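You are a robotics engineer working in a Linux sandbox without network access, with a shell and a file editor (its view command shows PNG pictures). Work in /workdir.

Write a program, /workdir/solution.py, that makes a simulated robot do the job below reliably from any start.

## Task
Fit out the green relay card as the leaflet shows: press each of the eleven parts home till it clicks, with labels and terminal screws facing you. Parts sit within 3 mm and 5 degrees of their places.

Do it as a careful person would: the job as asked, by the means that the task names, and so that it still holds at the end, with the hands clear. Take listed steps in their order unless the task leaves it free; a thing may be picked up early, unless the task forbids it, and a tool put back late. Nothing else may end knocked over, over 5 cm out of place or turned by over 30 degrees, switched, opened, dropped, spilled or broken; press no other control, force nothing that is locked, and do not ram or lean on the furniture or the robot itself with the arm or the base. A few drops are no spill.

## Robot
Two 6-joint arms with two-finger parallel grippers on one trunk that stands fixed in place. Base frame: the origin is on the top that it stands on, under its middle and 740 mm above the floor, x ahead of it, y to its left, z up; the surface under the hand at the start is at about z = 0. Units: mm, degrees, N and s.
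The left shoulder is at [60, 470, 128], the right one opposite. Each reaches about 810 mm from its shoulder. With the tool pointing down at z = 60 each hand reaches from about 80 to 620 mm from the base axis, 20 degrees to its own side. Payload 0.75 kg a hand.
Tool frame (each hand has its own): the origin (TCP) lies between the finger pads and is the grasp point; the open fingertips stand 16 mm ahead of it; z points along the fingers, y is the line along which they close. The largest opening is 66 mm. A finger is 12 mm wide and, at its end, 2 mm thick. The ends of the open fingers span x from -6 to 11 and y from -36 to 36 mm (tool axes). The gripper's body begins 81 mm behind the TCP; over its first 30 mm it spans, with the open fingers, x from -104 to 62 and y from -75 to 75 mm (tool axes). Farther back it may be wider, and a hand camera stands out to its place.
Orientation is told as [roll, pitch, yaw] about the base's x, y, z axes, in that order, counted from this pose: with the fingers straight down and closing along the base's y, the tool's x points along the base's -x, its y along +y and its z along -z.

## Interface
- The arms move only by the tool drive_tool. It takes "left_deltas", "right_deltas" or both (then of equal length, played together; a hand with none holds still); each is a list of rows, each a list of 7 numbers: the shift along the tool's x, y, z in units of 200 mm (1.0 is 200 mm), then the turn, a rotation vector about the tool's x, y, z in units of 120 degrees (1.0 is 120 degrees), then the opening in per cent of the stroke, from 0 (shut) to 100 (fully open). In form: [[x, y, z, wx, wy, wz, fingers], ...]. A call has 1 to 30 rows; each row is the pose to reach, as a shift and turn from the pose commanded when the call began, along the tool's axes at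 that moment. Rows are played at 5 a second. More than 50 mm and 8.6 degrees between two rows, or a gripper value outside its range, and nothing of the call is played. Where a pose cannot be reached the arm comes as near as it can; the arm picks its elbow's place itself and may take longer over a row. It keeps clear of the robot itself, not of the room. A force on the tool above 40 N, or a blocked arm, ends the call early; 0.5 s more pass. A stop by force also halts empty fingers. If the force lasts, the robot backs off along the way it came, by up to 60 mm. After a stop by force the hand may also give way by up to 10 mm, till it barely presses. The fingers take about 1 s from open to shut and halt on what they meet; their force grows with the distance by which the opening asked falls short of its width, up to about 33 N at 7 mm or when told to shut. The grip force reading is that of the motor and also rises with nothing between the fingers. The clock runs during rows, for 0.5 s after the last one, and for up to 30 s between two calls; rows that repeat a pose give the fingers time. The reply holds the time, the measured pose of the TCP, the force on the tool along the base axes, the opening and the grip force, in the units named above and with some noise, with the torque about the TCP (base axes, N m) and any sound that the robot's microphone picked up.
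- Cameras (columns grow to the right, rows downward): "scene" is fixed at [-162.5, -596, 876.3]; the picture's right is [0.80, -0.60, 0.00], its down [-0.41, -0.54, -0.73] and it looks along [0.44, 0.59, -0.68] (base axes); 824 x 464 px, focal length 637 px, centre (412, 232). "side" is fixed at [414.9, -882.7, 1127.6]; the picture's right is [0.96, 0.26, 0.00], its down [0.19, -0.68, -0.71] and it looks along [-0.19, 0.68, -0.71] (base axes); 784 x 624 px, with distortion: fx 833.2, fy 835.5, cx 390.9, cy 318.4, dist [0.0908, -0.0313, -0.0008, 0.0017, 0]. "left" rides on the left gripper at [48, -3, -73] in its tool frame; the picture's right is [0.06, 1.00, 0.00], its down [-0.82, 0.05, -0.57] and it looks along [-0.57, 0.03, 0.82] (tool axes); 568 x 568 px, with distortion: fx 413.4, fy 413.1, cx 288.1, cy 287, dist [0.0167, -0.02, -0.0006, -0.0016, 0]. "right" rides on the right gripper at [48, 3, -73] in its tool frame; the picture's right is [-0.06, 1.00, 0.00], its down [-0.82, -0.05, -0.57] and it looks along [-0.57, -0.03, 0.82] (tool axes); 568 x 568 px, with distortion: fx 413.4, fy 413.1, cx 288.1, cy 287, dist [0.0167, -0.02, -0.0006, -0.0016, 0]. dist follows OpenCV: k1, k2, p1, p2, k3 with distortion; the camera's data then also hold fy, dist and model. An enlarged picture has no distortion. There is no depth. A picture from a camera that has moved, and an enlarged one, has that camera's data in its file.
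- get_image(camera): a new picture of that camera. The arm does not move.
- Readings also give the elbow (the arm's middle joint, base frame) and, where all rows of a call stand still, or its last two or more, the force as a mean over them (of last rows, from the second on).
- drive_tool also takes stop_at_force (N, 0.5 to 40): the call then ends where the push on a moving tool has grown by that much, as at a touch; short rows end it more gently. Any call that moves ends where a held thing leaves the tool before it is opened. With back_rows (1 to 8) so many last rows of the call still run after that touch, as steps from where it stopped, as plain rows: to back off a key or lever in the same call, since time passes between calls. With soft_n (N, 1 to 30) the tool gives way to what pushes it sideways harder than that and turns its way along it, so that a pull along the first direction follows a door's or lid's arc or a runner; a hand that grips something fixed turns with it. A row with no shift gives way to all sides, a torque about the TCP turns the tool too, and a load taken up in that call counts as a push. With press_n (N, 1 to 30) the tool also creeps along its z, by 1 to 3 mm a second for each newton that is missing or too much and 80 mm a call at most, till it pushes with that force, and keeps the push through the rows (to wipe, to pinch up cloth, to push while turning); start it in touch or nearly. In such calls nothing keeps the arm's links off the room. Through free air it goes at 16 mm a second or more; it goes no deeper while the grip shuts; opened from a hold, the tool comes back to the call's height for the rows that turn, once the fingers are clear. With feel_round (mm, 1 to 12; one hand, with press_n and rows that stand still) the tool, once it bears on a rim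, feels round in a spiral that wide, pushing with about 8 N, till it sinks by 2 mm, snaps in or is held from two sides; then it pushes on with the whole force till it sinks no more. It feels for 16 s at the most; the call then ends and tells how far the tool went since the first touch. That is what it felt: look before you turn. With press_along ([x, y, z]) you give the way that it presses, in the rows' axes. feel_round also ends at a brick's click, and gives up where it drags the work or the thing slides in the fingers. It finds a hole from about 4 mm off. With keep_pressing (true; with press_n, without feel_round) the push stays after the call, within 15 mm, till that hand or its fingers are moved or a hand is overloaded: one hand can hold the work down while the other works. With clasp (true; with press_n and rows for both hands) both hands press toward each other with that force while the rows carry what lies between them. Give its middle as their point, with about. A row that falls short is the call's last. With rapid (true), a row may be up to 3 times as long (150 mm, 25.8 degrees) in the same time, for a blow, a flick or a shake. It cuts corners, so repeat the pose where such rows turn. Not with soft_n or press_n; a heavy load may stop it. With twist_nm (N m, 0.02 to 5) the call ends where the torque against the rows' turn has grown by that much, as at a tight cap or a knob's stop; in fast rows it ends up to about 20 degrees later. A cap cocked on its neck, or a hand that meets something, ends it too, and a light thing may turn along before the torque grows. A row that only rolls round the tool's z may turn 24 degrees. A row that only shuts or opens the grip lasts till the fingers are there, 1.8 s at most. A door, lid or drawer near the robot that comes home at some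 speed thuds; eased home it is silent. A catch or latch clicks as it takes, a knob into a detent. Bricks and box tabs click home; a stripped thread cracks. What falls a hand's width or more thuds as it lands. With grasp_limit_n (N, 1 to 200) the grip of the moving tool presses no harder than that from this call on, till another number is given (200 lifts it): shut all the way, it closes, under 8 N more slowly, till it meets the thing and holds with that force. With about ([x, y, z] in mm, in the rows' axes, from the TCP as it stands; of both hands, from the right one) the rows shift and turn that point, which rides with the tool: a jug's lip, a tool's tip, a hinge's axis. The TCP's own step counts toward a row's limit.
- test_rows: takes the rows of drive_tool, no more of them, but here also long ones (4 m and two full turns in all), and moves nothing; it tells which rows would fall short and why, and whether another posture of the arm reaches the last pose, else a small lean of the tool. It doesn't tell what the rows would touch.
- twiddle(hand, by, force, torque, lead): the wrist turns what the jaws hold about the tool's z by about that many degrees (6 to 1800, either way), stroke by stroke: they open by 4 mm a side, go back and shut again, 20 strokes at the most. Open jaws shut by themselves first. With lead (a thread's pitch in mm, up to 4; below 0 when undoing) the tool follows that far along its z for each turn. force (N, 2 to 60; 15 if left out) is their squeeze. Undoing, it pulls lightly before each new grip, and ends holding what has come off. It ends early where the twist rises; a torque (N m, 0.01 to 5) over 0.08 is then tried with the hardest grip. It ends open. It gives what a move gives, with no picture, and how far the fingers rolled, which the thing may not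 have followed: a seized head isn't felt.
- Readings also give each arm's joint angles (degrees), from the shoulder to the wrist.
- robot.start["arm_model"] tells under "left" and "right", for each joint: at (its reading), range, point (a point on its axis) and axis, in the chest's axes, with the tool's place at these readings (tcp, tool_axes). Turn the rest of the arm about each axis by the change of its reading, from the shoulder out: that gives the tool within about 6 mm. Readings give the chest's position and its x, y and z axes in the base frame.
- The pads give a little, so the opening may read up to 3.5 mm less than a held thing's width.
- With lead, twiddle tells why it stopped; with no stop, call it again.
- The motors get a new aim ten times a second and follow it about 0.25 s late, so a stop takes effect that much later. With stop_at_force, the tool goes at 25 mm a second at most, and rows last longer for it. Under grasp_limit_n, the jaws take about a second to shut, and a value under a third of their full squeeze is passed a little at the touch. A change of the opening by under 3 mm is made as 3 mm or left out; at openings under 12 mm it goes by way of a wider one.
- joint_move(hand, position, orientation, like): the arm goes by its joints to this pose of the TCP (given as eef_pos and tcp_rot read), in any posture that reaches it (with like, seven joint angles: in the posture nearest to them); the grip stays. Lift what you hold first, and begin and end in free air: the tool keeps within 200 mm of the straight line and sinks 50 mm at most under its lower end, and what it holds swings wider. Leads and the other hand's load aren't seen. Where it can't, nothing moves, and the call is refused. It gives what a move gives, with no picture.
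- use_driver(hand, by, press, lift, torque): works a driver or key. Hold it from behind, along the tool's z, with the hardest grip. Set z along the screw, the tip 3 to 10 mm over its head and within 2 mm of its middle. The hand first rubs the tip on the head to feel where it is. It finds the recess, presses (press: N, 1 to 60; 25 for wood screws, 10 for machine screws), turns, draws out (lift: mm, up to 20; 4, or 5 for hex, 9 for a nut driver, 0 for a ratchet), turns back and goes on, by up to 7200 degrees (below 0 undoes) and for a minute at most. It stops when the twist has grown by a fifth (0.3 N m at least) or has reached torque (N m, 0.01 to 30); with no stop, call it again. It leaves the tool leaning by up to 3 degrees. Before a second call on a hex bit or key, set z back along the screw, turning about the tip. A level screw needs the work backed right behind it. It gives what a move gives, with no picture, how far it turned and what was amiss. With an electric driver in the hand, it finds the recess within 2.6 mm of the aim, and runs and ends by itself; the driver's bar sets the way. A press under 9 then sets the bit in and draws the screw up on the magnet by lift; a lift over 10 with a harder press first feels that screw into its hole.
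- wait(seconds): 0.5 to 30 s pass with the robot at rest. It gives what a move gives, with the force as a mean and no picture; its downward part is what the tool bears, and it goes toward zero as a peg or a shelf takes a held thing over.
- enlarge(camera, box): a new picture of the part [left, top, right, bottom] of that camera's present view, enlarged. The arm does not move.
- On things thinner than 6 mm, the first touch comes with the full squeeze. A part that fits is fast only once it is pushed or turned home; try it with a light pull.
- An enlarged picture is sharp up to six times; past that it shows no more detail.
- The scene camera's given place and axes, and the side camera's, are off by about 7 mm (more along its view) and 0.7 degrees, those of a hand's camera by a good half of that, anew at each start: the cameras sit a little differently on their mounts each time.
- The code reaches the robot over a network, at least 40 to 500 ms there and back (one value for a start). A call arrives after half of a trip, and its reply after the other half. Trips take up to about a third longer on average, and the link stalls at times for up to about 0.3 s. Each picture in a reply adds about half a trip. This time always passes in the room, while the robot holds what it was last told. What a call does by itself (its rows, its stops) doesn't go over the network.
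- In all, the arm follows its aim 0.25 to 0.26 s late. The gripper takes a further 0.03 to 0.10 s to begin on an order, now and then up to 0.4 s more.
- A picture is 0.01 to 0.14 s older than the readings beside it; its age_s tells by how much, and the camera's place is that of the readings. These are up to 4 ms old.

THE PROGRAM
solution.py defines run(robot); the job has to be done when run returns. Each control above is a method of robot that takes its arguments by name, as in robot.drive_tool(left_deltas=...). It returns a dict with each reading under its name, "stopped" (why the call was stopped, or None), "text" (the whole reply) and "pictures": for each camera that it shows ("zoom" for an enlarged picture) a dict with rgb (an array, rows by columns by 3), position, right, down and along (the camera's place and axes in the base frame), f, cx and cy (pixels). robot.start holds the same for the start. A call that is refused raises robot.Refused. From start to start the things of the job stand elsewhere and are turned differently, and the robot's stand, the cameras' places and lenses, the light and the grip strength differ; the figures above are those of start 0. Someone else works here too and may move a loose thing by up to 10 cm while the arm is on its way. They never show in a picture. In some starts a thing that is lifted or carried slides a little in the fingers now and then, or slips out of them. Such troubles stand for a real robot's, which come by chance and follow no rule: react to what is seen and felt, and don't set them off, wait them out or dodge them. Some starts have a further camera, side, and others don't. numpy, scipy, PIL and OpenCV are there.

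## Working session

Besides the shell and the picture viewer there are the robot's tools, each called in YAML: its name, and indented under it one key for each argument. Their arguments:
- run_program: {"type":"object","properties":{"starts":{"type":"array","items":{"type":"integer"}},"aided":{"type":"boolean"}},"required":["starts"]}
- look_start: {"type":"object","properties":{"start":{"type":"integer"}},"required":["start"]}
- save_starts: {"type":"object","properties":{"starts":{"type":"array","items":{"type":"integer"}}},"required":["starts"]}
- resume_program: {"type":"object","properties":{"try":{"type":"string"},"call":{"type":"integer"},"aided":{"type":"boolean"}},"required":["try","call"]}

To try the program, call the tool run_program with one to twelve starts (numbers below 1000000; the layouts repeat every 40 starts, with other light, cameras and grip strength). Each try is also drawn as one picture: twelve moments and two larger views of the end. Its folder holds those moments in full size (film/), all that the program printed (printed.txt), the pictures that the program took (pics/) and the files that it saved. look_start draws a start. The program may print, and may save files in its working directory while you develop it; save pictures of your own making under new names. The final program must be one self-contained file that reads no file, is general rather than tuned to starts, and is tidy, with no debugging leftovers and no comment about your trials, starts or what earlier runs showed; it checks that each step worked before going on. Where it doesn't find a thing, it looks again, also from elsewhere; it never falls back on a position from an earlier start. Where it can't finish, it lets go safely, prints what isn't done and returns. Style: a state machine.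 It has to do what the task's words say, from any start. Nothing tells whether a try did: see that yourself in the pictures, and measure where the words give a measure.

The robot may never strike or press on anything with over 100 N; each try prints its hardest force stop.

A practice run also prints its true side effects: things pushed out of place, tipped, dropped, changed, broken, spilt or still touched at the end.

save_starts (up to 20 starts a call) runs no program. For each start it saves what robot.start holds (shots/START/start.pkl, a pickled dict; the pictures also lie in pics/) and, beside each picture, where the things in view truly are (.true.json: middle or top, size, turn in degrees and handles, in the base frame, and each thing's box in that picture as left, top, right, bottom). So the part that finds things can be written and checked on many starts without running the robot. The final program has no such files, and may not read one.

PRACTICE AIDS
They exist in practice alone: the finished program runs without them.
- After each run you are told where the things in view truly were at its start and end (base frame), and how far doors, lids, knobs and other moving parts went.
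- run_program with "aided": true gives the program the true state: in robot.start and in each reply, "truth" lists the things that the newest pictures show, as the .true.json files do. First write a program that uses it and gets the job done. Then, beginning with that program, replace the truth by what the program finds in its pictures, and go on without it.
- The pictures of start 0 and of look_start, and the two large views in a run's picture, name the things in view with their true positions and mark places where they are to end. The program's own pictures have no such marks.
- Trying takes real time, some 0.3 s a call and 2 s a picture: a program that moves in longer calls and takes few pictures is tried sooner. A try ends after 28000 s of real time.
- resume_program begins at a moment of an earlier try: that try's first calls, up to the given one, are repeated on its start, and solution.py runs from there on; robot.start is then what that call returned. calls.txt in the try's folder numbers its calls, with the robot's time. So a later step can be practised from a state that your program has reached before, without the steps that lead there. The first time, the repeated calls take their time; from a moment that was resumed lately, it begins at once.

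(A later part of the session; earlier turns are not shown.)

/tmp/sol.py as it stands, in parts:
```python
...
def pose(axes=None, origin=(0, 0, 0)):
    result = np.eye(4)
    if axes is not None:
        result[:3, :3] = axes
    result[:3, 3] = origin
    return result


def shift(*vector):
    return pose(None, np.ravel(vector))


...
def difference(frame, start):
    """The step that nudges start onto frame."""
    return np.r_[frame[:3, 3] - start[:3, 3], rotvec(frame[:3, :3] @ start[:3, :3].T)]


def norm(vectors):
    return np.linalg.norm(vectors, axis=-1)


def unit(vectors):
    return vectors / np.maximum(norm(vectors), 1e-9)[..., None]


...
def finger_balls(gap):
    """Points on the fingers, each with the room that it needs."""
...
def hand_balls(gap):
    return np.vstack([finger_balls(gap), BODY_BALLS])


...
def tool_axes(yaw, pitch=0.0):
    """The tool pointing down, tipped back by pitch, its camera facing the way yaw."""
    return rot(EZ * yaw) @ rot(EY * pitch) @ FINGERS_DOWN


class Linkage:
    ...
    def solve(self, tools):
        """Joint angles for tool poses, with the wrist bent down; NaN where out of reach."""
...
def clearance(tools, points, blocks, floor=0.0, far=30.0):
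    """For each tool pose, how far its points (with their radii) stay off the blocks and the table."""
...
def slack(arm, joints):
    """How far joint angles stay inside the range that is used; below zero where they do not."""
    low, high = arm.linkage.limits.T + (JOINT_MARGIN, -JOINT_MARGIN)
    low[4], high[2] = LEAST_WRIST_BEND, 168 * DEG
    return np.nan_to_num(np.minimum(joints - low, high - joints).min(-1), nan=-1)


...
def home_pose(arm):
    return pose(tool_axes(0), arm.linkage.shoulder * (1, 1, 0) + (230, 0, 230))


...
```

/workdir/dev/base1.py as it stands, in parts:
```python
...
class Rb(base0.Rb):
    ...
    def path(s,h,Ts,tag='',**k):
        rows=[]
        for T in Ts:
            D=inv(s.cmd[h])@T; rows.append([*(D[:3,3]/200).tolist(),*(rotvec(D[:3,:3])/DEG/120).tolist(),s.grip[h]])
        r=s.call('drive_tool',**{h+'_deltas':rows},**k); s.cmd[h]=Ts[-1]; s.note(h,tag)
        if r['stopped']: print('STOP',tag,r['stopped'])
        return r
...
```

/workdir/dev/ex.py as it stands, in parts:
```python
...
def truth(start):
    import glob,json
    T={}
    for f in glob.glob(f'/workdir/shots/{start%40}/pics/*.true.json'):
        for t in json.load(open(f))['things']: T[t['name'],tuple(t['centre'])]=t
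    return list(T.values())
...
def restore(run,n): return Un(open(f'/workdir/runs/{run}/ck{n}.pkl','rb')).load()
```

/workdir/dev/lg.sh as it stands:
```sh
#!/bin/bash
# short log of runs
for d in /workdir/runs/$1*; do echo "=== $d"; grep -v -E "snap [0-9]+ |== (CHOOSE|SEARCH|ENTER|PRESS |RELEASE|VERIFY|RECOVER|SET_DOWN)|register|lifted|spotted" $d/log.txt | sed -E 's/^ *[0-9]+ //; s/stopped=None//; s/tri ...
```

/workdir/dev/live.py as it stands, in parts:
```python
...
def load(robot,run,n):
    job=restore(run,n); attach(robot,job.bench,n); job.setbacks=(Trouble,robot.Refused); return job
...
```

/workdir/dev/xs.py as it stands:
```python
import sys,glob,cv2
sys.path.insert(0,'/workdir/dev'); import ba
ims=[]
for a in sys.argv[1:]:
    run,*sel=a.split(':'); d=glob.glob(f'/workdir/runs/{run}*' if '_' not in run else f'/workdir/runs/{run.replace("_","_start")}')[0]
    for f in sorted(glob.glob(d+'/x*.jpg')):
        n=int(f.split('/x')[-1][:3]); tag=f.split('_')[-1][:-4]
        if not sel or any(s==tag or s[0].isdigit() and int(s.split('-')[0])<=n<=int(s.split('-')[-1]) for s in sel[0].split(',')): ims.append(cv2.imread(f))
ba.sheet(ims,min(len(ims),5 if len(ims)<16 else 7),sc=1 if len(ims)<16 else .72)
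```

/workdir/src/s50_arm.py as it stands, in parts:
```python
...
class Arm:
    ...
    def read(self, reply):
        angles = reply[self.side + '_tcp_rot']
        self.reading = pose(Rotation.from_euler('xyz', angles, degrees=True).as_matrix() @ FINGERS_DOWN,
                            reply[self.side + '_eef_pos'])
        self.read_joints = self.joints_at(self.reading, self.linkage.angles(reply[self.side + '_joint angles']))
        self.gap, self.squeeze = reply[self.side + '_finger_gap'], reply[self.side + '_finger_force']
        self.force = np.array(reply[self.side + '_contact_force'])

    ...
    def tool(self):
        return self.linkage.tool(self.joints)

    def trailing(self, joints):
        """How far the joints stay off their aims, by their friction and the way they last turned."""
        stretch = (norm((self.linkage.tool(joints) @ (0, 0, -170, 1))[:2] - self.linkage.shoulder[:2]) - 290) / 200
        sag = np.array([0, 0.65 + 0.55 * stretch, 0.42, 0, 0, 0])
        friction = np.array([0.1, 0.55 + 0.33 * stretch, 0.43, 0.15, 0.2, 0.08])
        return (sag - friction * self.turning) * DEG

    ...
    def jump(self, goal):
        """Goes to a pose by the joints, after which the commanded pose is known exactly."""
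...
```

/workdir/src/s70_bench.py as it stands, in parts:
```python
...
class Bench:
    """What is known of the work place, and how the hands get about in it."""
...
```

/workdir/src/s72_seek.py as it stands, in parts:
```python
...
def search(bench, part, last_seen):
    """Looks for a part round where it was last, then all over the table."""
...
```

```bash
cd /workdir && cat > dev/tr.sh <<'E'
#!/bin/bash
# context before each trouble: run, lines before
for d in /workdir/runs/$1*; do echo "=== $d"; grep -v -E "snap [0-9]+ |== (CHOOSE|SEARCH|ENTER|PRESS |RELEASE|VERIFY|RECOVER|SET_DOWN|BACK|INSP|PICK|CARRY)|lifted|register q=0.00" $d/log.txt | sed -E 's/^ *[0-9]+ //; s/stopped=None//; s/trim=\[[^]]*\] //; s/support=[0-9.]+//; s/terminal block/t/; s/the hand was stopped//' | grep -B${2:-5} -A${3:-0} -E "TROUBLE|Traceback" | cut -c1-135; done
E
chmod +x dev/tr.sh; dev/tr.sh 026_start2 4; dev/tr.sh 026_start3 6 | head -40
```

```text
=== /workdir/runs/026_start2
#202    line up [0.52 0.91 1.31] force=[0.40 -0.40 1.70]
#203 down [-0.75 0.55 1.02] to_table=False force=[-0.20 -0.40 1.70]
#204 shut 26.80 33.50 [-0.66 0.55 1.42] width=27.50
#206   SOUND heard: thud
#206 TROUBLE  on its way: stopped in row 13 (left hand): the held thing left the tool; the commanded pose is now the measured one
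#209 spotted relay 0.55 [369.9 212.7 66.3 | -12.3 -3.6 0.2]
#211 register q=0.84  tool=[-0.5 -0.1 -0.7 | 0.0 -0.1 0.0]
#211 inspect relay [0.33 0.33 0.32 0.24] [358.0 219.5 55.5 | -4.6 -4.7 0.4] moved=[16.6 0.14]
#211 TROUBLE it is not where it was thought to be
--
#222    line up [0.19 0.74 -1.90] force=[2.2 -0.60 1.30]
#223 down [-2.6 2.5 -1.11] to_table=False force=[-0.70 0.00 1.00]
#224 shut 26.80 33.20 [-2.1 1.91 -0.03] width=27.50
#226   SOUND heard: thud
#226 TROUBLE  on its way: stopped in row 7 (left hand): the held thing left the tool; the commanded pose is now the measured one
--
#255    line up [-3.1 1.57 -7.3] force=[0.30 -0.20 1.20]
#256    line up [-0.68 0.15 -1.45] force=[0.70 -0.40 1.40]
#257 down [-2.0 1.03 -2.6] to_table=False force=[-2.7 0.30 1.40]
#258 shut 0.00 26.10 [-3.4 2.5 -3.7] width=14.60
#259 TROUBLE the fingers did not get hold of it
--
#282 pregrasp 0.97 [-0.9 -1.3 0.5 | -0.6 -0.4 0.1]
#283    line up [-2.4 0.82 -5.0] force=[-0.20 0.10 2.1]
#284    line up [-0.91 0.21 -4.0] force=[-0.50 0.90 0.50]
#285 down [-3.0 2.1 -5.6] to_table=False force=[1.10 -0.90 2.0]
#285 TROUBLE the fingers did not get down beside it
--
#315    line up [-3.9 -0.32 -7.0] force=[0.20 -0.20 1.50]
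#316    line up [-1.32 -1.97 -3.6] force=[-0.80 1.30 0.40]
#317    line up [-0.96 1.53 -1.20] force=[0.70 -1.50 1.30]
#318 down [-1.36 1.09 -4.1] to_table=False force=[1.00 -1.00 0.60]
#318 TROUBLE the fingers did not get down beside it
--
#323    line up [-3.1 -0.10 -7.3] force=[0.40 0.20 0.90]
#324    line up [-3.4 -0.19 -5.1] force=[1.90 -1.40 0.80]
#325    line up [-0.66 -0.26 -1.48] force=[-0.20 0.50 1.30]
#326 down [-2.4 0.34 -3.1] to_table=False force=[0.90 0.20 1.40]
#326 TROUBLE the fingers did not get down beside it
--
#397    line up [-3.0 0.14 -4.4] force=[-0.30 -0.60 1.70]
#398    line up [-0.74 0.29 -1.62] force=[1.20 0.00 1.50]
#399 down [-0.87 0.70 -2.1] to_table=False force=[0.60 -0.10 1.50]
#400 shut 13.80 32.80 [-0.23 0.65 -0.66] width=14.60
#401 TROUBLE : stopped in row 2 (left hand): the held thing left the tool; the commanded pose is now the measured one
--
#478    line up [-1.13 1.10 -4.3] force=[0.10 1.20 0.70]
#479    line up [-0.41 0.88 -1.41] force=[0.50 -1.00 1.50]
#480 down [-0.75 0.74 -1.60] to_table=False force=[0.60 -0.60 2.0]
#481 shut 0.00 25.90 [-0.75 0.51 -1.08] width=14.60
#482 TROUBLE the fingers did not get hold of it
=== /workdir/runs/026_start3
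#49 pressed True [-0.4 -0.1 -0.5 | 0.2 -0.0 -0.1]
#53 register q=0.84  tool=[0.0 0.3 -0.4 | 0.1 0.0 0.1]
#53 seat 0.85 [-0.0 -0.2 -0.3 | 0.1 -0.1 -0.2]
#57 inspect red fuse [0.49 0.41 0.41 0.40] [237.0 -347.9 15.1 | 4.3 124.4 125.9] moved=[1.81 0.04]
#59 inspect red fuse [0.49 0.39 0.36 0.36] [237.6 -306.1 18.3 | 86.1 0.0 0.8] moved=[22.8 3.1]
#61 inspect red fuse [0.40 0.39 0.38 0.35] [236.8 -330.2 20.7 | 0.6 176.6 0.7] moved=[16.4 1.65]
#61 TROUBLE it is not where it was thought to be
--
#186 pregrasp 0.79 [0.4 -0.1 -0.4 | -0.0 -0.3 0.2]
#187    line up [-37.3 -49.3 -35.5] force=[-0.50 -5.3 1.40]
#188    line up [-42.5 -54.0 -34.4] force=[7.0 -1.10 -1.00]
#189    line up [-8.9 -12.6 -39.0] force=[2.2 -0.70 -0.60]
#190    line up [21.3 8.8 -31.4] force=[2.1 -2.1 -2.1]
#191 down [48.7 24.2 -24.4] to_table=False force=[-0.50 -7.4 23.7]
#191 TROUBLE the fingers did not get down beside it
#192 TROUBLE  on its way: stopped in row 2 (left hand): the force on the tool passed its limit at 52 N (the readings are from after the
--
#196 pregrasp 0.63 [0.6 -0.6 -1.9 | 0.8 -0.3 0.7]
#197    line up [-2.7 -4.1 -48.9] force=[0.70 0.80 1.20]
#198    line up [-1.03 -3.5 -49.0] force=[-0.10 0.20 1.30]
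#199    line up [-1.25 -3.3 -50.1] force=[0.50 -0.20 1.00]
#200    line up [-1.41 -2.7 -51.5] force=[-0.40 -0.20 1.80]
#201 down [-0.77 5.6 -59.5] to_table=False force=[-1.80 0.10 1.60]
#201 TROUBLE the fingers did not get down beside it
--
#208    line up [37.6 15.2 -76.3] force=[0.90 -0.40 1.40]
#209    line up [37.0 14.6 -76.1] force=[-0.10 -0.30 2.1]
#210    line up [2.8 15.6 -26.3] force=[0.60 -0.40 1.80]
#211    line up [-16.8 8.5 8.9] force=[-1.30 0.40 1.00]
#212 down [-23.7 1.54 10.6] to_table=False force=[1.00 -1.80 0.00]
#213 shut 0.00 23.10 [-23.3 1.79 11.1] width=27.50
#214 TROUBLE the fingers did not get hold of it
--
#219    line up [27.2 14.2 -78.1] force=[0.20 0.10 1.30]
#220    line up [27.5 14.2 -77.7] force=[-0.70 0.30 1.10]
#221    line up [-1.18 12.4 -26.8] force=[-0.80 0.10 2.2]
#222    line up [-19.3 5.4 7.3] force=[0.10 -0.20 1.80]
#223 down [-21.1 -5.2 12.9] to_table=False force=[0.50 -1.20 1.70]
#224 shut 30.80 33.20 [-21.1 -5.3 13.0] width=27.50
```

```bash
cd /workdir && grep -E "#(17[6-9]|18[0-9]) " runs/026_start3/log.txt | cut -c1-150; python - <<'E'
import sys; sys.path.insert(0,'dev')
from live import *
import glob,re
ns=sorted(int(re.findall(r'ck(\d+)',c)[0]) for c in glob.glob('runs/026_start3/ck*.pkl'))
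for n in ns:
    if 150<n<215:
        j=restore('026_start3',n); a=j.bench.left
        print(n,j.state.name,a.read_joints/DEG,(a.linkage.solve(a.command)-a.read_joints)/DEG)
print(a.linkage.limits/DEG, a.offsets/DEG)
for r in ('026_start0','026_start2'):
  ns=sorted(int(re.findall(r'ck(\d+)',c)[0]) for c in glob.glob(f'runs/{r}/ck*.pkl'))
  for n in ns:
        j=restore(r,n); a=j.bench.left
        if j.state.name=='PICK': print(n,a.read_joints/DEG,(a.linkage.solve(a.command)-a.read_joints+a.trailing(a.read_joints))/DEG)
E
```

```text
 499 #176    press 16.00 [0.12 -0.12 -3.1] force=[2.2 6.8 16.6] gap=32.00 stopped=None
 500 #177   SOUND heard: snap
 500 #177    press 20.00 [0.60 0.29 -4.1] force=[6.2 17.8 25.9] gap=32.00 stopped=None
 500 #177 pressed True [-1.4 0.3 0.3 | 0.2 0.8 0.1]
 500 #177 == RELEASE fuse cover
 504 #180 == VERIFY fuse cover
 506 #181 register q=0.93 support=744.55 tool=[0.2 -0.2 -0.4 | -0.1 0.1 -0.1]
 506 #181 seat 0.86 [0.8 -0.0 1.6 | -0.1 -0.3 0.1]
 506 #181    snap 30 seat 0.86
 506 #181 == CHOOSE fuse cover
 506 #181 == SEARCH relay
 506 #181 == INSPECT relay
 513 #184 register q=0.00 support=0.00 tool=[0.0 0.0 0.0 | 0.0 0.0 0.0]
 514 #184 inspect relay [0.76 0.57 0.49 0.48] [98.5 328.7 0.3 | -0.5 0.5 -58.4] moved=[2.5 0.07]
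 514 #184    snap 31 inspect 0.76
 514 #184 == PICK relay
 514 #184 move left 0.34 True [4.9 0.0 43.1 | 0.0 -175.0 0.0] 41.50 [310.4 156.2 20.0 | -0.0 0.0 -90.7]
 517 #186 pregrasp 0.79 [0.4 -0.1 -0.4 | -0.0 -0.3 0.2]
 517 #186    snap 32 pregrasp 0.79
 519 #187    line up [-37.3 -49.3 -35.5] trim=[0.00 0.00 0.00] force=[-0.50 -5.3 1.40]
 523 #188    line up [-42.5 -54.0 -34.4] trim=[0.00 0.00 0.00] force=[7.0 -1.10 -1.00]
 527 #189    line up [-8.9 -12.6 -39.0] trim=[-27.9 -36.2 -24.5] force=[2.2 -0.70 -0.60]
153 RELEASE [  2.02 -24.84 113.74  -4.33  92.38  -1.45] [ 0.21 -0.77 -0.06 -0.04  0.19 -0.  ]
156 VERIFY [  2.02 -24.84 113.74  -4.33  92.38  -1.45] [ 0.21 -0.77 -0.06 -0.04  0.19 -0.  ]
157 INSPECT [  2.02 -24.84 113.74  -4.33  92.38  -1.45] [ 0.21 -0.77 -0.06 -0.04  0.19 -0.  ]
161 PICK [  2.02 -24.84 113.74  -4.33  92.38  -1.45] [ 0.21 -0.77 -0.06 -0.04  0.19 -0.  ]
168 CARRY [  2.02 -24.84 113.74  -4.33  92.38  -1.45] [ 0.21 -0.77 -0.06 -0.04  0.19 -0.  ]
169 ENTER [  2.02 -24.84 113.74  -4.33  92.38  -1.45] [ 0.21 -0.77 -0.06 -0.04  0.19 -0.  ]
174 PRESS [  2.02 -24.84 113.74  -4.33  92.38  -1.45] [ 0.21 -0.77 -0.06 -0.04  0.19 -0.  ]
177 RELEASE [  2.02 -24.84 113.74  -4.33  92.38  -1.45] [ 0.21 -0.77 -0.06 -0.04  0.19 -0.  ]
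180 VERIFY [  2.02 -24.84 113.74  -4.33  92.38  -1.45] [ 0.21 -0.77 -0.06 -0.04  0.19 -0.  ]
181 INSPECT [  2.02 -24.84 113.74  -4.33  92.38  -1.45] [ 0.21 -0.77 -0.06 -0.04  0.19 -0.  ]
184 PICK [-17.88  -5.68 137.3  -21.31  95.3   40.83] [ 0.04 -0.07  0.09 -0.28  0.42  0.17]
191 INSPECT [-45.53  -1.49 144.38 -38.66  80.09  27.09] [-39.7    3.04   3.45  29.67 -43.99 -53.53]
192 INSPECT [-46.27  -2.04 143.88 -40.21  81.56  26.15] [-0.01 -0.02  0.    0.   -0.01 -0.03]
194 PICK [-35.22  15.05 119.82 -17.07 107.76  18.64] [-0.14  0.39  0.04 -0.79  0.82 -0.15]
201 INSPECT [-106.89  -28.68  147.43   19.6    78.86   29.4 ] [  7.97  42.04   4.39   6.51 -40.94 -14.19]
203 PICK [-123.31  -39.19  113.93   29.4   125.5    34.5 ] [ 15.96  40.15  28.82   7.66 -33.93 -40.6 ]
214 INSPECT [-56.96  -4.92 137.82  23.76  52.96  12.78] [ 18.58  13.25   1.74  -7.14 -16.54 -13.31]
[[-175.  175.]
 [-104.   70.]
 [   2.  178.]
 [-175.  175.]
 [-105.  126.]
 [-175.  175.]] [-2.13  0.22  0.01  4.35 -1.6   1.38]
38 [-28.93  -8.51 127.65  -1.32  49.64  13.87] [ 0.15  0.12  0.07 -0.07 -0.36  0.22]
57 [-72.96  32.34  71.43  -7.2   77.86 104.76] [ 0.1  -0.03  0.16 -0.26 -0.26  0.18]
71 [-102.97  -14.27  135.06   12.6    52.49  -68.  ] [-0.09  0.06  0.28  0.22 -0.39  0.01]
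98 [ -0.34 -24.13 114.08   2.47  88.13  -4.42] [-0.26 -0.15  0.   -0.15  0.31 -0.37]
115 [ -0.34 -24.13 114.08   2.47  88.13  -4.42] [-0.26 -0.15  0.   -0.15  0.31 -0.37]
165 [ -0.34 -24.13 114.08   2.47  88.13  -4.42] [-0.26 -0.15  0.   -0.15  0.31 -0.37]
180 [-102.44  -14.56  135.65   12.53   52.13  -67.19] [-0.27  0.11 -0.1   0.24 -0.07 -0.44]
219 [ -53.83    3.34  114.98   12.7    61.24 -107.78] [-0.19  0.64 -0.06  0.8   0.04 -0.59]
256 [-31.4    3.42 128.83 -68.63  39.08 -15.95] [-0.   -0.22  0.19  0.31 -0.31  0.02]
277 [-79.76  12.77 125.76  32.61  96.97  47.86] [ 0.25  0.32 -0.03  0.52  0.43 -0.01]
297 [-37.98  -1.72 122.69 -12.14  80.49  60.29] [-0.15  0.09  0.02  0.52  0.35 -0.67]
318 [ -29.69   11.15  100.63   11.11   71.29 -126.93] [-0.28  0.37  0.55  0.42 -0.55 -0.33]
338 [-55.39  17.3  104.44  29.69  96.37 -31.59] [-0.23 -0.06  0.59  0.5  -0.01 -0.37]
359 [  0.38 -24.19 114.27   1.9   88.05  -3.67] [-0.98 -0.08 -0.19  0.42  0.39 -1.12]
382 [  0.38 -24.19 114.27   1.9   88.05  -3.67] [-0.98 -0.08 -0.19  0.42  0.39 -1.12]
399 [ -5.29 -16.4  136.31  -6.61  51.14  40.25] [-0.62 -0.46  0.19  0.9  -0.09 -0.98]
447 [-45.44  39.86  60.32 -25.37  81.83   6.48] [-0.35  0.18 -0.3   0.63 -0.07 -0.4 ]
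476 [-60.25 -15.12 129.11  -4.16  55.52  28.53] [-0.22  0.11  0.08  0.5  -0.08 -0.37]
486 [-59.5  -15.78 129.19  -4.29  55.89  29.4 ] [-0.68  0.38  0.36  0.58 -0.39 -0.94]
500 [ -75.49   39.89   58.9   -13.16  100.61 -132.35] [-0.03  0.87  0.18 -0.31 -0.17 -0.2 ]
518 [-30.25   5.25 111.26  12.92  58.55 -84.6 ] [-0.1   0.57  0.07  0.55  0.31 -0.14]
41 [-25.82 -22.17 139.59  -3.75  55.14  21.46] [ 0.17 -0.1  -0.24  0.05  0.15  0.15]
59 [-71.98  44.57  49.01  -9.04  91.53 108.57] [ 0.1   0.09 -0.42 -0.28  0.17 -0.04]
75 [  0.74 -25.17 114.51   0.33  92.46   1.07] [-0.11  0.49 -0.45 -0.01  0.03 -0.3 ]
97 [-33.24  19.35  96.13 -28.96  56.6  -10.95] [-0.06  0.08 -0.2  -0.01  0.16  0.12]
111 [-67.96  -1.82 121.15 -10.11  66.83 117.02] [ 0.26 -0.37  0.13  0.08  0.09  0.11]
140 [-43.45   1.09 143.89 -91.46  57.95 -69.26] [ 0.13 -0.11 -0.21  0.38  0.27 -0.53]
159 [-61.2   13.93 111.5   18.93 101.35  80.21] [ 0.3  -0.18  0.08  0.29  0.17  0.6 ]
181 [ -34.69   15.26   94.12    8.59   78.27 -126.93] [ 0.12  0.01 -0.14  0.21  0.36  0.14]
199 [-22.04  27.04  89.9   15.43 110.95  77.99] [-0.03  0.06 -0.18 -0.07  0.24  0.15]
217 [-36.63  -2.44 120.51  19.73  82.02 -50.25] [-0.04  0.88  0.24  0.25  0.47 -0.24]
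228 [ -25.68  -17.06  131.35    3.63   76.14 -161.77] [-0.22  0.79  0.03 -0.    0.25 -0.14]
250 [-54.16  35.85  74.41  47.28  87.23 126.19] [ 0.13  0.5   0.62  0.05 -0.4  -0.32]
261 [-41.53  18.81  88.05  11.09  73.86 -89.57] [-0.05  0.84  0.4  -0.13 -0.29 -0.17]
279 [-36.04  23.48  86.54  23.22  86.15 145.96] [-0.12  0.63  0.33  0.16 -0.03 -0.01]
287 [ -39.9   -12.13  134.61   26.39   38.59 -140.83] [-0.07  0.72  0.28 -0.35 -0.13  0.28]
312 [-37.27  33.03  69.81 -21.44  61.06 143.97] [-0.03  0.23  0.95 -0.84 -0.56  0.38]
320 [-35.13  43.75  51.33 -25.29  93.32  18.4 ] [ 0.01  0.24  1.1  -0.45 -0.44  0.16]
328 [ -30.02   31.02   82.62  -54.32   55.55 -146.41] [-0.    0.83  0.23 -0.57  0.07  0.16]
345 [  0.77 -25.36 113.96   0.01  92.38   0.98] [-0.14  0.67  0.1   0.32  0.11 -0.21]
393 [-50.82  -7.59 119.49  -6.43  61.48  42.64] [ 0.15  0.62  0.61 -0.59 -0.45  0.16]
404 [  1.34 -25.2  114.25  -0.46  92.37   1.72] [-0.71  0.52 -0.2   0.78  0.11 -0.95]
474 [-41.24 -16.54 128.72  -8.63  62.14  52.95] [-0.13  0.83  0.21  0.32 -0.01 -0.34]
```

```bash
cd /workdir && cat > solution.py <<'E'
import sys; sys.path.insert(0,'/workdir/dev')
from live import *
def rows(a,poses):
    return [np.r_[s[:3]/200,s[3:]/ROW_TURN,60].tolist() for s in (difference(inv(a.command)@p,np.eye(4)) for p in poses)]
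def run(robot):
    b=Bench(robot); a=b.left
    t=time.time(); a.jump(home_pose(a)); b.right.jump(home_pose(b.right))
    o=robot.wait(seconds=.5); t0=o['time_s']; a.jump(home_pose(a)); o=robot.wait(seconds=.5); DEV('jump takes',o['time_s']-t0)
    # rounding test
    for w in (0.0004,0.00004):
        r0=a.reading
        for i in range(25): o=robot.drive_tool(left_deltas=[[w,0,0,0,0,w,100]])
        o=robot.drive_tool(left_deltas=[[.03,0,0,0,0,.03,100],[0,0,0,0,0,0,100]]); a.read(o); r1=a.reading
        o=robot.drive_tool(left_deltas=[[-.03,0,0,0,0,-.03,100],[0,0,0,0,0,0,100]]); a.read(o)
        DEV('round',w,25*w*120,(difference(inv(a.command)@r1,np.eye(4))+difference(inv(a.command)@a.reading,np.eye(4)))*5)
        a.jump(home_pose(a))
    a.jump(pose(tool_axes(-60*DEG),(180,262,150)))
    for yaw in range(-150,151,50):
        P=[pose(tool_axes((yaw-60)*DEG),(60+r*.5,470-r*.866,40)) for r in range(230,100,-10)]
        o=robot.test_rows(left_deltas=rows(a,P)); DEV(yaw,list(o.keys()) if yaw==0 else '',o['text'][:1500] if yaw in(0,100) else o['text'][:300])
E
```

```text
(no output)
```

run_program:
  starts: [3]
  aided: true

```text
start 3: the program ran to its end; ended at 57 s after 69 calls; force stops 0; side effects: none; picture: runs/027_start3/film.png
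truly, at the start (base frame, mm): plug-in relay middle [214.0, 320.0, 21.0], turned 154.0 degrees; plug-in relay middle [96.0, 327.0, 21.0], turned -58.0 degrees; plug-in relay middle [324.0, 365.0, 21.0], turned 114.0 degrees; timer module middle [390.0, 27.0, 24.0], turned -128.0 degrees; processor module middle [375.0, 441.0, 11.0], turned -170.0 degrees; orange terminal block middle [432.0, -195.0, 12.0], turned -7.0 degrees; green terminal block middle [117.0, -218.0, 8.0], turned -64.0 degrees; grey terminal block middle [532.0, -207.0, 12.0], turned 90.0 degrees; red fuse middle [318.0, -235.0, 3.0], turned 107.0 degrees; beige fuse middle [319.0, -96.0, 3.0], turned 150.0 degrees; fuse cover middle [391.0, -296.0, 16.0], turned -116.0 degrees; parts holder middle [274.0, -141.0, 7.0], turned -86.0 degrees; leaflet middle [552.0, 62.0, 133.0], turned -90.0 degrees; scrap tray middle [280.0, -365.0, 15.0], turned -90.0 degrees
truly, at the end (base frame, mm): plug-in relay middle [214.0, 320.0, 21.0], turned 154.0 degrees; plug-in relay middle [96.0, 327.0, 21.0], turned -58.0 degrees; plug-in relay middle [324.0, 365.0, 21.0], turned 114.0 degrees; timer module middle [390.0, 27.0, 24.0], turned -128.0 degrees; processor module middle [375.0, 441.0, 11.0], turned -170.0 degrees; orange terminal block middle [432.0, -195.0, 12.0], turned -7.0 degrees; green terminal block middle [117.0, -218.0, 8.0], turned -64.0 degrees; grey terminal block middle [532.0, -207.0, 12.0], turned 90.0 degrees; red fuse middle [318.0, -235.0, 3.0], turned 107.0 degrees; beige fuse middle [319.0, -96.0, 3.0], turned 150.0 degrees; fuse cover middle [391.0, -296.0, 16.0], turned -116.0 degrees; clogged element middle [390.0, -440.0, 18.0], turned 90.0 degrees; scrap tray middle [280.0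, -365.0, 15.0], turned -90.0 degrees; leaflet middle [541.0, -560.0, 133.0], turned -90.0 degrees; parts holder middle [274.0, -141.0, 7.0], turned -86.0 degrees; leaflet middle [552.0, 62.0, 133.0], turned -90.0 degrees
```

```bash
cd /workdir && cat runs/027*/log.txt
```

```text
   7 #0 jump takes 2.00
  30 #0 round 0.00 1.20 [34.4 1.2 37.4 | -0.3 8.7 13.7]
  54 #0 round 0.00 0.12 [8.3 0.2 35.4 | 0.0 8.8 1.2]
  57 #0 -150  left hand would fall short: row 9, 10, 11, 12, 13 (row 9: the arm would meet the robot's body; short by 11.0 mm and 0.0 degrees; no clear posture reaches the last pose from here)
  58 #0 -100  left hand would fall short: row 8, 9, 10, 11, 12, 13 (row 8: the arm would meet the robot's body; short by 10.0 mm and 0.0 degrees; no clear posture reaches the last pose from here)
  58 #0 -50  left hand would fall short: row 8, 9, 10, 11, 12, 13 (row 8: the arm would meet the robot's body; short by 4.0 mm and 0.0 degrees; no clear posture reaches the last pose from here)
  58 #0 0 ['stopped', 'text', 'left hand would fall short', 'truth', 'pictures'] left hand would fall short: row 11, 12, 13 (row 11: the arm would meet the robot's body; short by 5.0 mm and 0.0 degrees; no clear posture reaches the last pose from here)
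  59 #0 50  left hand would fall short: row 7, 8, 9, 10, 11, 12, 13 (row 7: the arm would meet the robot's body; short by 4.0 mm and 0.0 degrees; no clear posture reaches the last pose from here)
  59 #0 100  left hand would fall short: row 7, 8, 9, 10, 11, 12, 13 (row 7: the arm would meet the robot's body; short by 5.0 mm and 0.0 degrees; no clear posture reaches the last pose from here)
  60 #0 150  left hand would fall short: row 10, 11, 12, 13 (row 10: the arm would meet the robot's body; short by 9.0 mm and 0.0 degrees; no clear posture reaches the last pose from here)
```

```bash
cd /workdir && cat > solution.py <<'E'
import sys; sys.path.insert(0,'/workdir/dev')
from live import *
def rows(a,poses,g):
    return [np.r_[s[:3]/200,s[3:]/ROW_TURN,g].tolist() for s in (difference(inv(a.command)@p,np.eye(4)) for p in poses)]
def run(robot):
    b=Bench(robot); a=b.left; rs=np.random.default_rng(0); D=[]
    a.jump(home_pose(a)); b.right.jump(home_pose(b.right))
    for where,n in (((60,470),330),((0,0),200)):
      k=0
      while k<n:
        az=rs.uniform(-100,10)*DEG if where[1] else rs.uniform(-40,110)*DEG; u=np.array([np.cos(az),np.sin(az),0]); t=rs.uniform(0,6.28)
        R=rot(np.array([np.cos(t),np.sin(t),0])*rs.uniform(0,55)*DEG)@tool_axes(rs.uniform(-np.pi,np.pi)); z=rs.uniform(15,60) if k%3 else rs.uniform(60,220)
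        P=[pose(R,np.r_[where,z]+u*r) for r in (range(290,60,-12) if where[1] else range(230,20,-12))]
        q=a.linkage.solve(np.array(P)); ok=slack(a,q)>-5*DEG
        m=len(P) if ok.all() else ok.argmin()
        if m<8: continue
        q0=a.linkage.solve(a.command); W=[a.linkage.tool(q0+(q[0]-q0)*s) for s in(.33,.66)]
        k+=1
        try: o=robot.test_rows(left_deltas=rows(a,W+P[:m],100))
        except Exception as e: DEV(e); continue
        D.append((where,P[:m],o['text']))
    pickle.dump((D,a.linkage),open('/workdir/dev/self.pkl','wb'))
    a.jump(pose(tool_axes(-150*DEG),(160,297,130)))
    o=robot.drive_tool(left_deltas=rows(a,[shift(-k*5,k*8.7,-k*5)@a.command for k in range(1,9)],100)); DEV(o['text'],list(o))
    o=robot.wait(seconds=1); DEV(o['text'])
E
```

```text
(no output)
```

run_program:
  starts: [4]
  aided: true

```text
start 4: the program ran to its end; ended at 56 s after 535 calls; force stops 0; side effects: none; picture: runs/028_start4/film.png
truly, at the start (base frame, mm): plug-in relay middle [135.0, 112.0, 21.0], turned 176.0 degrees; plug-in relay middle [198.0, 282.0, 21.0], turned -74.0 degrees; plug-in relay middle [384.0, 388.0, 21.0], turned -166.0 degrees; timer module middle [399.0, 332.0, 24.0], turned -153.0 degrees; processor module middle [464.0, 105.0, 11.0], turned -88.0 degrees; orange terminal block middle [415.0, 1.0, 12.0], turned 112.0 degrees; green terminal block middle [224.0, -166.0, 8.0], turned -21.0 degrees; grey terminal block middle [74.0, -61.0, 12.0], turned 70.0 degrees; red fuse middle [410.0, 154.0, 3.0], turned 11.0 degrees; beige fuse middle [342.0, -187.0, 3.0], turned 129.0 degrees; fuse cover middle [412.0, -215.0, 16.0], turned -158.0 degrees; parts holder middle [360.0, -85.0, 7.0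], turned -90.0 degrees; leaflet middle [591.0, 120.0, 133.0], turned -90.0 degrees; scrap tray middle [330.0, -315.0, 15.0], turned -90.0 degrees; clogged element middle [440.0, -390.0, 18.0], turned 90.0 degrees
truly, at the end (base frame, mm): plug-in relay middle [135.0, 112.0, 21.0], turned 176.0 degrees; plug-in relay middle [198.0, 282.0, 21.0], turned -74.0 degrees; plug-in relay middle [384.0, 388.0, 21.0], turned -166.0 degrees; timer module middle [399.0, 332.0, 24.0], turned -153.0 degrees; processor module middle [464.0, 105.0, 11.0], turned -88.0 degrees; orange terminal block middle [415.0, 1.0, 12.0], turned 112.0 degrees; green terminal block middle [224.0, -166.0, 8.0], turned -21.0 degrees; grey terminal block middle [74.0, -61.0, 12.0], turned 70.0 degrees; red fuse middle [410.0, 154.0, 3.0], turned 11.0 degrees; beige fuse middle [342.0, -187.0, 3.0], turned 129.0 degrees; fuse cover middle [412.0, -215.0, 16.0], turned -158.0 degrees; clogged element middle [440.0, -390.0, 18.0], turned 90.0 degrees; scrap tray middle [330.0, -315.0, 15.0], turned -90.0 degrees; leaflet middle [591.0, -510.0, 133.0], turned -90.0 degrees
```

```bash
cd /workdir && grep -v -E "^(right_|chest)" runs/028*/log.txt | cut -c1-400; python - <<'E'
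import sys; sys.path.insert(0,'dev')
from live import *
from collections import Counter
D,L=pickle.load(open('dev/self.pkl','rb'))
for k,v in Counter(re.sub(r'[\d.]+(, [\d.]+)*','N',t) for _,_,t in D).most_common(8): print(v,k[:250])
E
```

```text
 238 #0 time_s: 54.0
left_eef_pos: [128.6, 350.0, 101.6]
left_tcp_rot: [0.5, -0.1, -150.1]
left_contact_force: [1.6, -1.6, -0.6]
left_moment: [-0.05, 0.02, 0.02]
left_finger_gap: 65.9
left_finger_force: 0.0
left_joint angles: [60.2, -40.3, 0.0, 148.6, 0.0, 71.2, -90.0]
left_elbow: [-14.2, 598.9, 394.9]
left hand out of reach, approached as far as the arm can: row 7 (row 7: the arm would meet the robot's body; short by 9.0 mm and 0.0 degrees)
left joints allow a turn about the tool's z of: [80.0, -260.0]
 240 #0 time_s: 55.5
left_eef_pos: [128.3, 350.4, 101.4]
left_tcp_rot: [0.5, -0.1, -150.1]
left_contact_force: [1.0, -1.1, -0.2]
left_mean force: [1.32, -1.73, 0.32]
left_moment: [-0.1, 0.0, -0.01]
left_finger_gap: 65.9
left_finger_force: 0.1
left_joint angles: [60.2, -40.4, 0.0, 148.7, 0.0, 71.2, -90.0]
left_elbow: [-14.2, 598.9, 394.9]
353 left hand would fall short: row N (row N: the arm would meet the robot's body; short by N mm and N degrees; no clear posture reaches the last pose from here)
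76 left hand would fall short: row N (row N: joint N at its end (N is at the shoulder); short by N mm and N degrees; no clear posture reaches the last pose from here)
50 every row is in reach
6 left hand would fall short: row N (row N: the arm would meet the robot's body; short by N mm and N degrees; no clear posture reaches the last pose from here; it does with the tool turned by [N, -N] degrees about the base axes)
6 left hand would fall short: row N (row N: the arm would meet the robot's body; short by N mm and N degrees; no clear posture reaches the last pose from here; it does with the tool turned by [-N, -N] degrees about the base axes)
6 left hand would fall short: row N (row N: the arm would meet the robot's body; short by N mm and N degrees; no clear posture reaches the last pose from here; it does with the tool turned by [N, -N, -N] degrees about the base axes)
6 left hand would fall short: row N (row N: joint N at its end (N is at the shoulder); short by N mm and N degrees; another posture of the arm reaches the last pose)
5 left hand would fall short: row N (row N: the arm would meet the robot's body; short by N mm and N degrees; no clear posture reaches the last pose from here; it does with the tool turned by [N] degrees about the base axes)
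```

```bash
cd /workdir && cat > dev/t_self.py <<'E'
import sys; sys.path.insert(0,'/workdir/dev')
from live import *
from scipy.optimize import least_squares
D,L=pickle.load(open('/workdir/dev/self.pkl','rb'))
B={0:[],1:[]};J=[];early=0;OK={0:[],1:[]}
for w,P,t in D:
    m=re.search(r'\(row (\d+): (.*?); short by ([\d.]+) mm',t)
    if not m: OK[w[1]>0].append(P[-1]); continue
    i=int(m[1])-3
    if i<1: early+=1; continue
    T=P[i].copy(); T[:3,3]+=unit(P[i-1][:3,3]-P[i][:3,3])*min(float(m[3]),12)
    if 'body' in m[2]: B[w[1]>0].append(T)
    else: J.append((m[2][:8],L.solve(T)/DEG))
if __name__=='__main__':
  print(early,len(B[0]),len(B[1]))
  for k in sorted(set(j for j,_ in J)):
    q=np.array([q for j,q in J if j==k]); print(k,len(q),np.percentile(q,[0,50,100],axis=0).T.round(0).tolist())
  stand=[rod((0,0,0),(0,0,38),52),rod((0,0,38),(0,0,110),42),rod((0,0,90),(-140,0,600),28)]
  base=[rod((60,470,0),(60,470,22),110),rod((60,470,0),(60,470,160),70)]
  for k,bl in((0,stand),(1,base)):
    T=np.array(B[k]); c=clearance(T,hand_balls(66),bl,-999,150); print(k,np.percentile(c,[0,5,25,50,75,95,100]))
    for lo,hi in((15,40),(40,60),(60,120),(120,220)):
        s=(T[:,2,3]>lo)&(T[:,2,3]<hi); r=norm(T[s,:2,3]-((60,470) if k else (0,0)))
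        if s.any(): print('  z',lo,s.sum(),np.percentile(c[s],[0,25,50,75,100]),np.percentile(r,[0,25,50,75,100]))
E
python dev/t_self.py
```

```text
94 135 250
the arm  1 [[-114.0, -114.0, -114.0], [-76.0, -76.0, -76.0], [151.0, 151.0, 151.0], [34.0, 34.0, 34.0], [87.0, 87.0, 87.0], [-141.0, -141.0, -141.0]]
0 [-36.23 -22.55 -15.46 -10.25  -3.11   4.21   7.76]
  z 15 56 [-23.24 -14.21  -7.2   -1.2    4.42] [ 58.    85.75  97.5  110.   212.  ]
  z 40 43 [-22.35 -15.06 -11.09  -1.83   7.76] [ 62.   84.   94.  105.5 158. ]
  z 60 12 [-36.23 -21.92 -16.09  -8.24   4.84] [ 50.    64.25  81.5  117.   194.  ]
  z 120 24 [-30.56 -18.33 -10.82  -7.88  -4.76] [ 35.   38.   54.5  92.  170. ]
1 [-37.64 -18.25   4.16  15.26  23.84  32.69  48.12]
  z 15 95 [-37.64   5.37  13.23  22.03  34.35] [126.  146.  163.  181.5 261. ]
  z 40 100 [-19.82  13.43  20.72  26.93  48.12] [121.  145.  158.  174.5 238. ]
  z 60 27 [-30.02  -9.07   0.1   18.53  43.72] [ 92.  111.5 142.  146.  175. ]
  z 120 28 [-30.35 -17.78  -7.17  10.    30.09] [ 67.   74.   80.5  93.5 116. ]
```

```bash
cd /workdir && cat > /tmp/f.py <<'E'
import sys; sys.path.insert(0,'/workdir/dev')
from t_self import *
T=np.array(B[1]); H=hand_balls(66)[:,:3]
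P=H@np.swapaxes(T[:,:3,:3],1,2)+T[:,None,:3,3]-(60,470,0)
import matplotlib
E
python /tmp/f.py 2>&1 | tail -1; cat > /tmp/f.py <<'E'
import sys; sys.path.insert(0,'/workdir/dev')
from t_self import *
T=np.array(B[1]); H=hand_balls(66)[:,:3]
P=(H@np.swapaxes(T[:,:3,:3],1,2)+T[:,None,:3,3]-(60,470,0))
Q=P.reshape(-1,3); r=norm(Q[:,:2]); az=np.arctan2(Q[:,1],Q[:,0])/DEG
print('min radius of hand points by z and azimuth')
for z in range(0,200,12):
    print(z,[int(np.min(r[(Q[:,2]>z)&(Q[:,2]<z+12)&(az>a)&(az<a+15)],initial=999)) for a in range(-105,15,15)])
E
python /tmp/f.py
```

```text
ModuleNotFoundError: No module named 'matplotlib'
min radius of hand points by z and azimuth
0 [133, 121, 120, 113, 128, 113, 109, 127]
12 [110, 101, 98, 109, 117, 107, 108, 110]
24 [109, 97, 95, 112, 113, 112, 108, 107]
36 [108, 101, 103, 113, 115, 114, 108, 110]
48 [100, 102, 90, 107, 114, 117, 104, 111]
60 [109, 101, 102, 106, 114, 110, 107, 112]
72 [110, 82, 100, 97, 109, 104, 105, 101]
84 [109, 99, 69, 68, 65, 69, 71, 86]
96 [72, 64, 60, 48, 64, 61, 49, 67]
108 [55, 56, 57, 62, 54, 53, 54, 66]
120 [46, 47, 54, 42, 35, 49, 37, 49]
132 [38, 43, 36, 34, 30, 45, 27, 29]
144 [27, 39, 31, 30, 28, 22, 21, 26]
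156 [20, 34, 35, 25, 35, 19, 15, 32]
168 [28, 15, 30, 21, 29, 11, 16, 31]
180 [27, 11, 10, 17, 7, 25, 14, 31]
192 [22, 12, 17, 27, 25, 9, 26, 28]
```

```bash
cd /workdir && cat > /tmp/f.py <<'E'
import sys; sys.path.insert(0,'/workdir/dev')
from t_self import *
T=np.array(B[1])
for R,Z in((110,80),(114,82),(118,84),(122,84)):
    bl=[rod((60,470,0),(60,470,Z),R),rod((60,470,0),(60,470,160),70)]
    c=clearance(T,hand_balls(66),bl,-999,150); s=T[:,2,3]<60; print(R,Z,np.percentile(c[s],[0,5,25,50,75,90,95,100]),np.percentile(c[~s],[50,95,100]))
bl=[rod((60,470,0),(60,470,82),114),rod((60,470,0),(60,470,160),70)]
c=clearance(T,hand_balls(66),bl,-999,150)
for i in np.argsort(-c)[:14]:
    t=T[i]; print(round(c[i]),t[:3,3],round(np.arctan2(t[1,3]-470,t[0,3]-60)/DEG),L.solve(t)/DEG,clearance(t,finger_balls(66),bl,-999,150))
# part positions near the bases in all layouts
import json
o=[]
for s in range(40):
    for t in truth(s):
        c=np.array(t['centre'][:2]); o.append((round(norm(c-(60,470))),round(norm(c)),s,t['name']))
print(sorted(o)[:14]); print(sorted(o,key=lambda x:x[1])[:10])
E
python /tmp/f.py
```

```text
110 80 [-37.64 -14.07  -3.4    0.77   4.83   6.73   7.98   9.46] [-2.96 17.87 30.09]
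114 82 [-37.64 -15.98  -6.66  -2.3    1.02   2.63   3.98   5.46] [-3.07 17.87 30.09]
118 84 [-37.64 -18.31 -10.37  -6.28  -2.69  -1.19  -0.02   1.46] [-4.98 17.87 30.09]
122 84 [-37.64 -19.13 -13.34  -8.96  -6.06  -4.05  -3.39  -1.66] [-6.81 17.87 30.09]
30 [129.07 401.9  198.21] -45 [-139.96  -48.72  147.32   33.81  119.72 -124.63] [30.09]
21 [ 63.72 396.09 200.29] -87 [-28.06 -36.67 138.43 -21.03 117.62 -13.56] [20.55]
18 [ 50.39 399.65 209.2 ] -98 [-31.1  -36.96 138.59 -22.44 121.14  18.73] [17.98]
18 [ 71.39 375.68 194.13] -83 [-16.22 -32.   142.05 -29.16 116.07 145.05] [17.82]
15 [125.69 452.43 182.67] -15 [-57.82 -41.86 139.03  14.28 110.5   55.04] [15.48]
14 [ 81.18 399.1  190.28] -73 [-134.14  -35.19  140.48   21.08  116.13  -91.57] [14.43]
13 [133.82 464.88 178.87] -4 [-80.87 -60.17 144.62  22.55 109.99  91.49] [12.53]
9 [127.96 440.73 158.69] -23 [-67.01 -29.85 142.07  15.6  108.1  109.79] [9.16]
8 [ 77.77 385.86 184.79] -78 [  1.69 -62.95 144.65 -26.71 109.46 105.08] [8.38]
8 [127.3  439.24 190.87] -25 [-99.36 -66.06 142.19  22.21 109.17  44.16] [7.63]
5 [193.79 414.1   52.09] -23 [-18.98  12.   130.28  -2.69  90.83  39.18] [5.46]
5 [195.05 393.93  57.29] -29 [-28.66   6.73 130.8   -0.58  87.77 -93.58] [4.87]
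5 [184.3  384.27  39.12] -35 [ -41.85   -1.14  138.82    5.67   74.56 -137.76] [4.64]
5 [176.88 365.17  40.97] -42 [-26.46   6.04 134.79 -12.25  80.73  98.89] [4.5]
[(125, 358, 15, 'plug-in relay'), (133, 359, 18, 'plug-in relay'), (134, 498, 5, 'processor module'), (147, 341, 3, 'plug-in relay'), (151, 386, 9, 'plug-in relay'), (153, 483, 2, 'timer module'), (158, 439, 16, 'plug-in relay'), (160, 324, 17, 'plug-in relay'), (161, 438, 0, 'plug-in relay'), (163, 354, 36, 'plug-in relay'), (163, 389, 1, 'timer module'), (163, 498, 14, 'processor module'), (165, 338, 12, 'plug-in relay'), (166, 412, 20, 'processor module')]
[(458, 91, 27, 'grey terminal block'), (531, 96, 4, 'grey terminal block'), (483, 99, 25, 'grey terminal block'), (546, 103, 26, 'beige fuse'), (508, 105, 23, 'fuse cover'), (423, 106, 7, 'green terminal block'), (500, 112, 32, 'grey terminal block'), (425, 114, 5, 'grey terminal block'), (443, 114, 14, 'fuse cover'), (405, 117, 23, 'orange terminal block')]
```

```bash
cd /workdir && dev/lg.sh 026_start4 125 | grep -v -E "line up|==" | sed -n '12,75p'; python dev/xs.py 026_4:5-19
```

```text
#61 rocked [0.1 -0.3 0.9 | 0.2 0.1 -0.1] force=[2.0 -1.50 9.2] gap=22.90
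#62   SOUND heard: snap
#62    press 15.00 [0.21 0.38 -1.16] force=[1.10 -1.30 23.3] gap=22.90 
#62 pressed True [-0.3 -0.1 -0.2 | 0.3 0.0 -0.0]
#66 seat 0.77 [0.1 0.7 0.0 | 2.3 0.4 -0.8]
#68 inspect red fuse [0.88 0.71 0.64 0.60] [396.1 149.2 0.8 | -8.9 92.1 8.0] moved=[3.9 0.04]
#68 move left 4.09 False [-16.5 0.0 10.0 | 127.3 0.0 127.3] 27.60 [81.6 193.2 1.8 | -115.6 16.9 120.7]
#70 pregrasp 0.94 [-0.6 2.0 0.5 | 0.4 -1.0 0.4]
#72 down [-0.68 -0.51 -1.13] to_table=True force=[-0.40 0.20 4.7]
#73 shut 17.80 33.10 [-0.73 -0.89 -1.05] width=18.60
#77 in hand 0.94 4 first=0.94 slip=[-0.1 0.2 -0.0 | 0.1 0.6 -0.5] gap=17.80
#78 set down [-0.65 0.35 -1.00] force=[0.60 -0.10 2.2]
#83 inspect red fuse [0.84 0.56 0.56 0.49] [82.9 192.5 2.0 | -118.2 17.2 118.6] moved=[0.74 0.04]
#83 move left 3.71 True [-15.7 0.0 21.9 | 166.3 0.0 68.9] 32.60 [297.9 195.2 21.3 | -0.0 0.0 -90.5]
#85 pregrasp 0.93 [-0.4 0.8 0.7 | -0.2 -0.3 -0.1]
#87 down [0.47 1.14 -3.2] to_table=True force=[-2.7 5.2 16.1]
#88 shut 17.80 32.90 [0.61 1.68 -3.2] width=18.60
#92 in hand 0.25 29 first=0.10 slip=[-7.5 -1.2 -6.1 | 0.7 -35.9 1.1] gap=14.10
#92 TROUBLE it has turned in the fingers
#93 TROUBLE the hand was stopped on its way: stopped in row 1 (left hand): the held thing left the tool; the commanded pose i
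#97 inspect red fuse [0.85 0.57 0.52 0.46] [336.2 238.5 17.5 | 96.9 45.5 -95.5] moved=[3.2 1.17]
#97 move left 7.90 False [-17.3 3.5 9.7 | -69.3 69.3 -69.3] 24.30 [116.2 210.0 1.8 | -115.6 16.9 120.7]
#99 pregrasp 0.92 [-0.8 0.2 -0.7 | -0.0 -0.1 0.1]
#104 down [2.3 -1.16 1.19] to_table=False force=[1.20 0.40 0.80]
#105 shut 18.10 33.30 [4.6 1.06 1.70] width=19.30
#108 in hand 0.86 4 first=0.86 slip=[-0.3 0.1 -0.4 | -0.3 0.6 0.3] gap=18.10
#109 set down [-2.8 2.3 -2.4] force=[0.20 0.20 1.90]
#114 inspect red fuse [0.78 0.68 0.65 0.53] [121.5 206.0 -0.6 | -119.1 18.4 119.4] moved=[4.4 0.04]
#114 move left 4.69 True [-18.1 0.0 17.7 | 166.3 0.0 68.9] 32.60 [297.9 195.2 21.3 | -0.0 0.0 -90.5]
#116 pregrasp 0.94 [0.4 2.5 3.1 | 0.8 -0.4 -0.5]
#120 down [-0.41 0.80 -1.06] to_table=True force=[-2.5 2.1 7.7]
#121 shut 17.80 32.90 [-1.59 -1.71 -0.96] width=18.60
#125 in hand 0.79 4 first=0.79 slip=[0.1 0.0 -0.2 | 0.0 1.2 0.0] gap=17.80
#125 TROUBLE it has slid too far in the fingers
#128 set down [-2.1 1.70 -1.86] force=[-0.50 0.30 1.10]
#134 inspect beige fuse [0.88 0.74 0.60 0.60] [345.1 -193.7 1.7 | -96.4 45.3 96.9] moved=[12.2 1.85]
#134 move left 4.77 True [-15.7 0.0 21.9 | 166.3 0.0 68.9] 32.60 [297.7 169.2 21.3 | -0.0 0.0 -90.5]
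#137 pregrasp 0.97 [-3.5 -1.3 0.7 | -0.7 -0.1 -0.7]
#141 down [-0.85 2.00 -3.2] to_table=True force=[-2.6 5.2 1.80]
#142 shut 17.80 33.10 [-1.60 1.96 -3.5] width=18.60
#146 in hand 0.91 4 first=0.91 slip=[0.2 0.0 0.0 | 0.2 -0.1 0.2] gap=17.80
#150 enter [1.2 0.7 7.4 | 1.1 -0.9 -0.2] force=[-4.8 7.3 15.2]
#151 rocked [0.7 0.2 5.1 | 1.2 -1.0 -0.0] force=[-1.40 -0.40 4.4] gap=17.80
#152 rocked [1.1 0.3 4.2 | 1.6 -1.5 0.2] force=[-0.60 -1.10 5.3] gap=17.80
#154 in hand 0.96 4 first=0.96 slip=[-0.5 0.0 -0.5 | -0.0 -2.9 -0.1] gap=17.80
#159 enter [0.7 0.5 7.2 | 1.6 -1.2 -0.1] force=[-4.0 7.7 14.0]
#160 rocked [0.2 0.4 4.5 | 2.0 -1.7 0.2] force=[-0.50 -1.70 6.9] gap=17.80
#161 rocked [0.3 0.6 3.4 | 2.8 -2.3 0.6] force=[1.10 -1.20 8.5] gap=17.80
#163 in hand 0.94 4 first=0.94 slip=[0.0 -0.0 -0.1 | -0.0 -0.3 -0.0] gap=17.80
#166 enter [1.3 0.8 7.0 | 1.6 -1.2 -0.9] force=[-6.3 7.5 11.1]
#167 rocked [0.6 0.0 4.1 | 2.4 -1.6 -0.8] force=[-2.6 5.3 8.2] gap=17.80
#168 rocked [0.7 0.1 2.5 | 3.2 -2.2 -0.6] force=[-1.50 3.1 9.0] gap=17.80
#169    press 3.00 [-0.28 0.19 -0.20] force=[-3.5 4.7 11.3] gap=17.80 
#170    press 8.00 [-0.27 0.40 -0.34] force=[-4.7 5.0 20.5] gap=17.80 
#171    press 12.00 [-0.38 0.46 -0.37] force=[-7.3 8.8 30.1] gap=17.80 
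#171 pressed False [0.7 0.5 2.3 | 5.4 -3.5 0.1]
#173 in hand 0.95 4 first=0.95 slip=[-0.2 -0.0 -0.4 | -0.0 -1.5 -0.1] gap=17.80
#175 in hand 0.97 4 first=0.97 slip=[0.0 -0.0 -0.1 | 0.2 -0.1 0.1] gap=17.80
#178 enter [2.9 3.5 6.0 | 1.4 -0.8 -0.1] force=[-1.40 0.20 4.7]
#179 rocked [3.5 3.9 6.0 | 2.3 -1.7 0.1] force=[-2.3 1.50 11.7] gap=17.80
#181 in hand 0.94 4 first=0.94 slip=[0.0 -0.0 -0.1 | -0.0 -0.0 0.1] gap=17.80
#183 enter [1.1 0.8 7.2 | 1.6 -1.0 -0.3] force=[-7.7 10.0 13.4]
#184 rocked [0.8 0.4 4.7 | 2.1 -1.4 -0.1] force=[-1.70 1.00 8.7] gap=17.80
#185 rocked [0.5 0.4 3.1 | 2.9 -2.1 0.1] force=[-1.70 -0.20 8.9] gap=17.80
```

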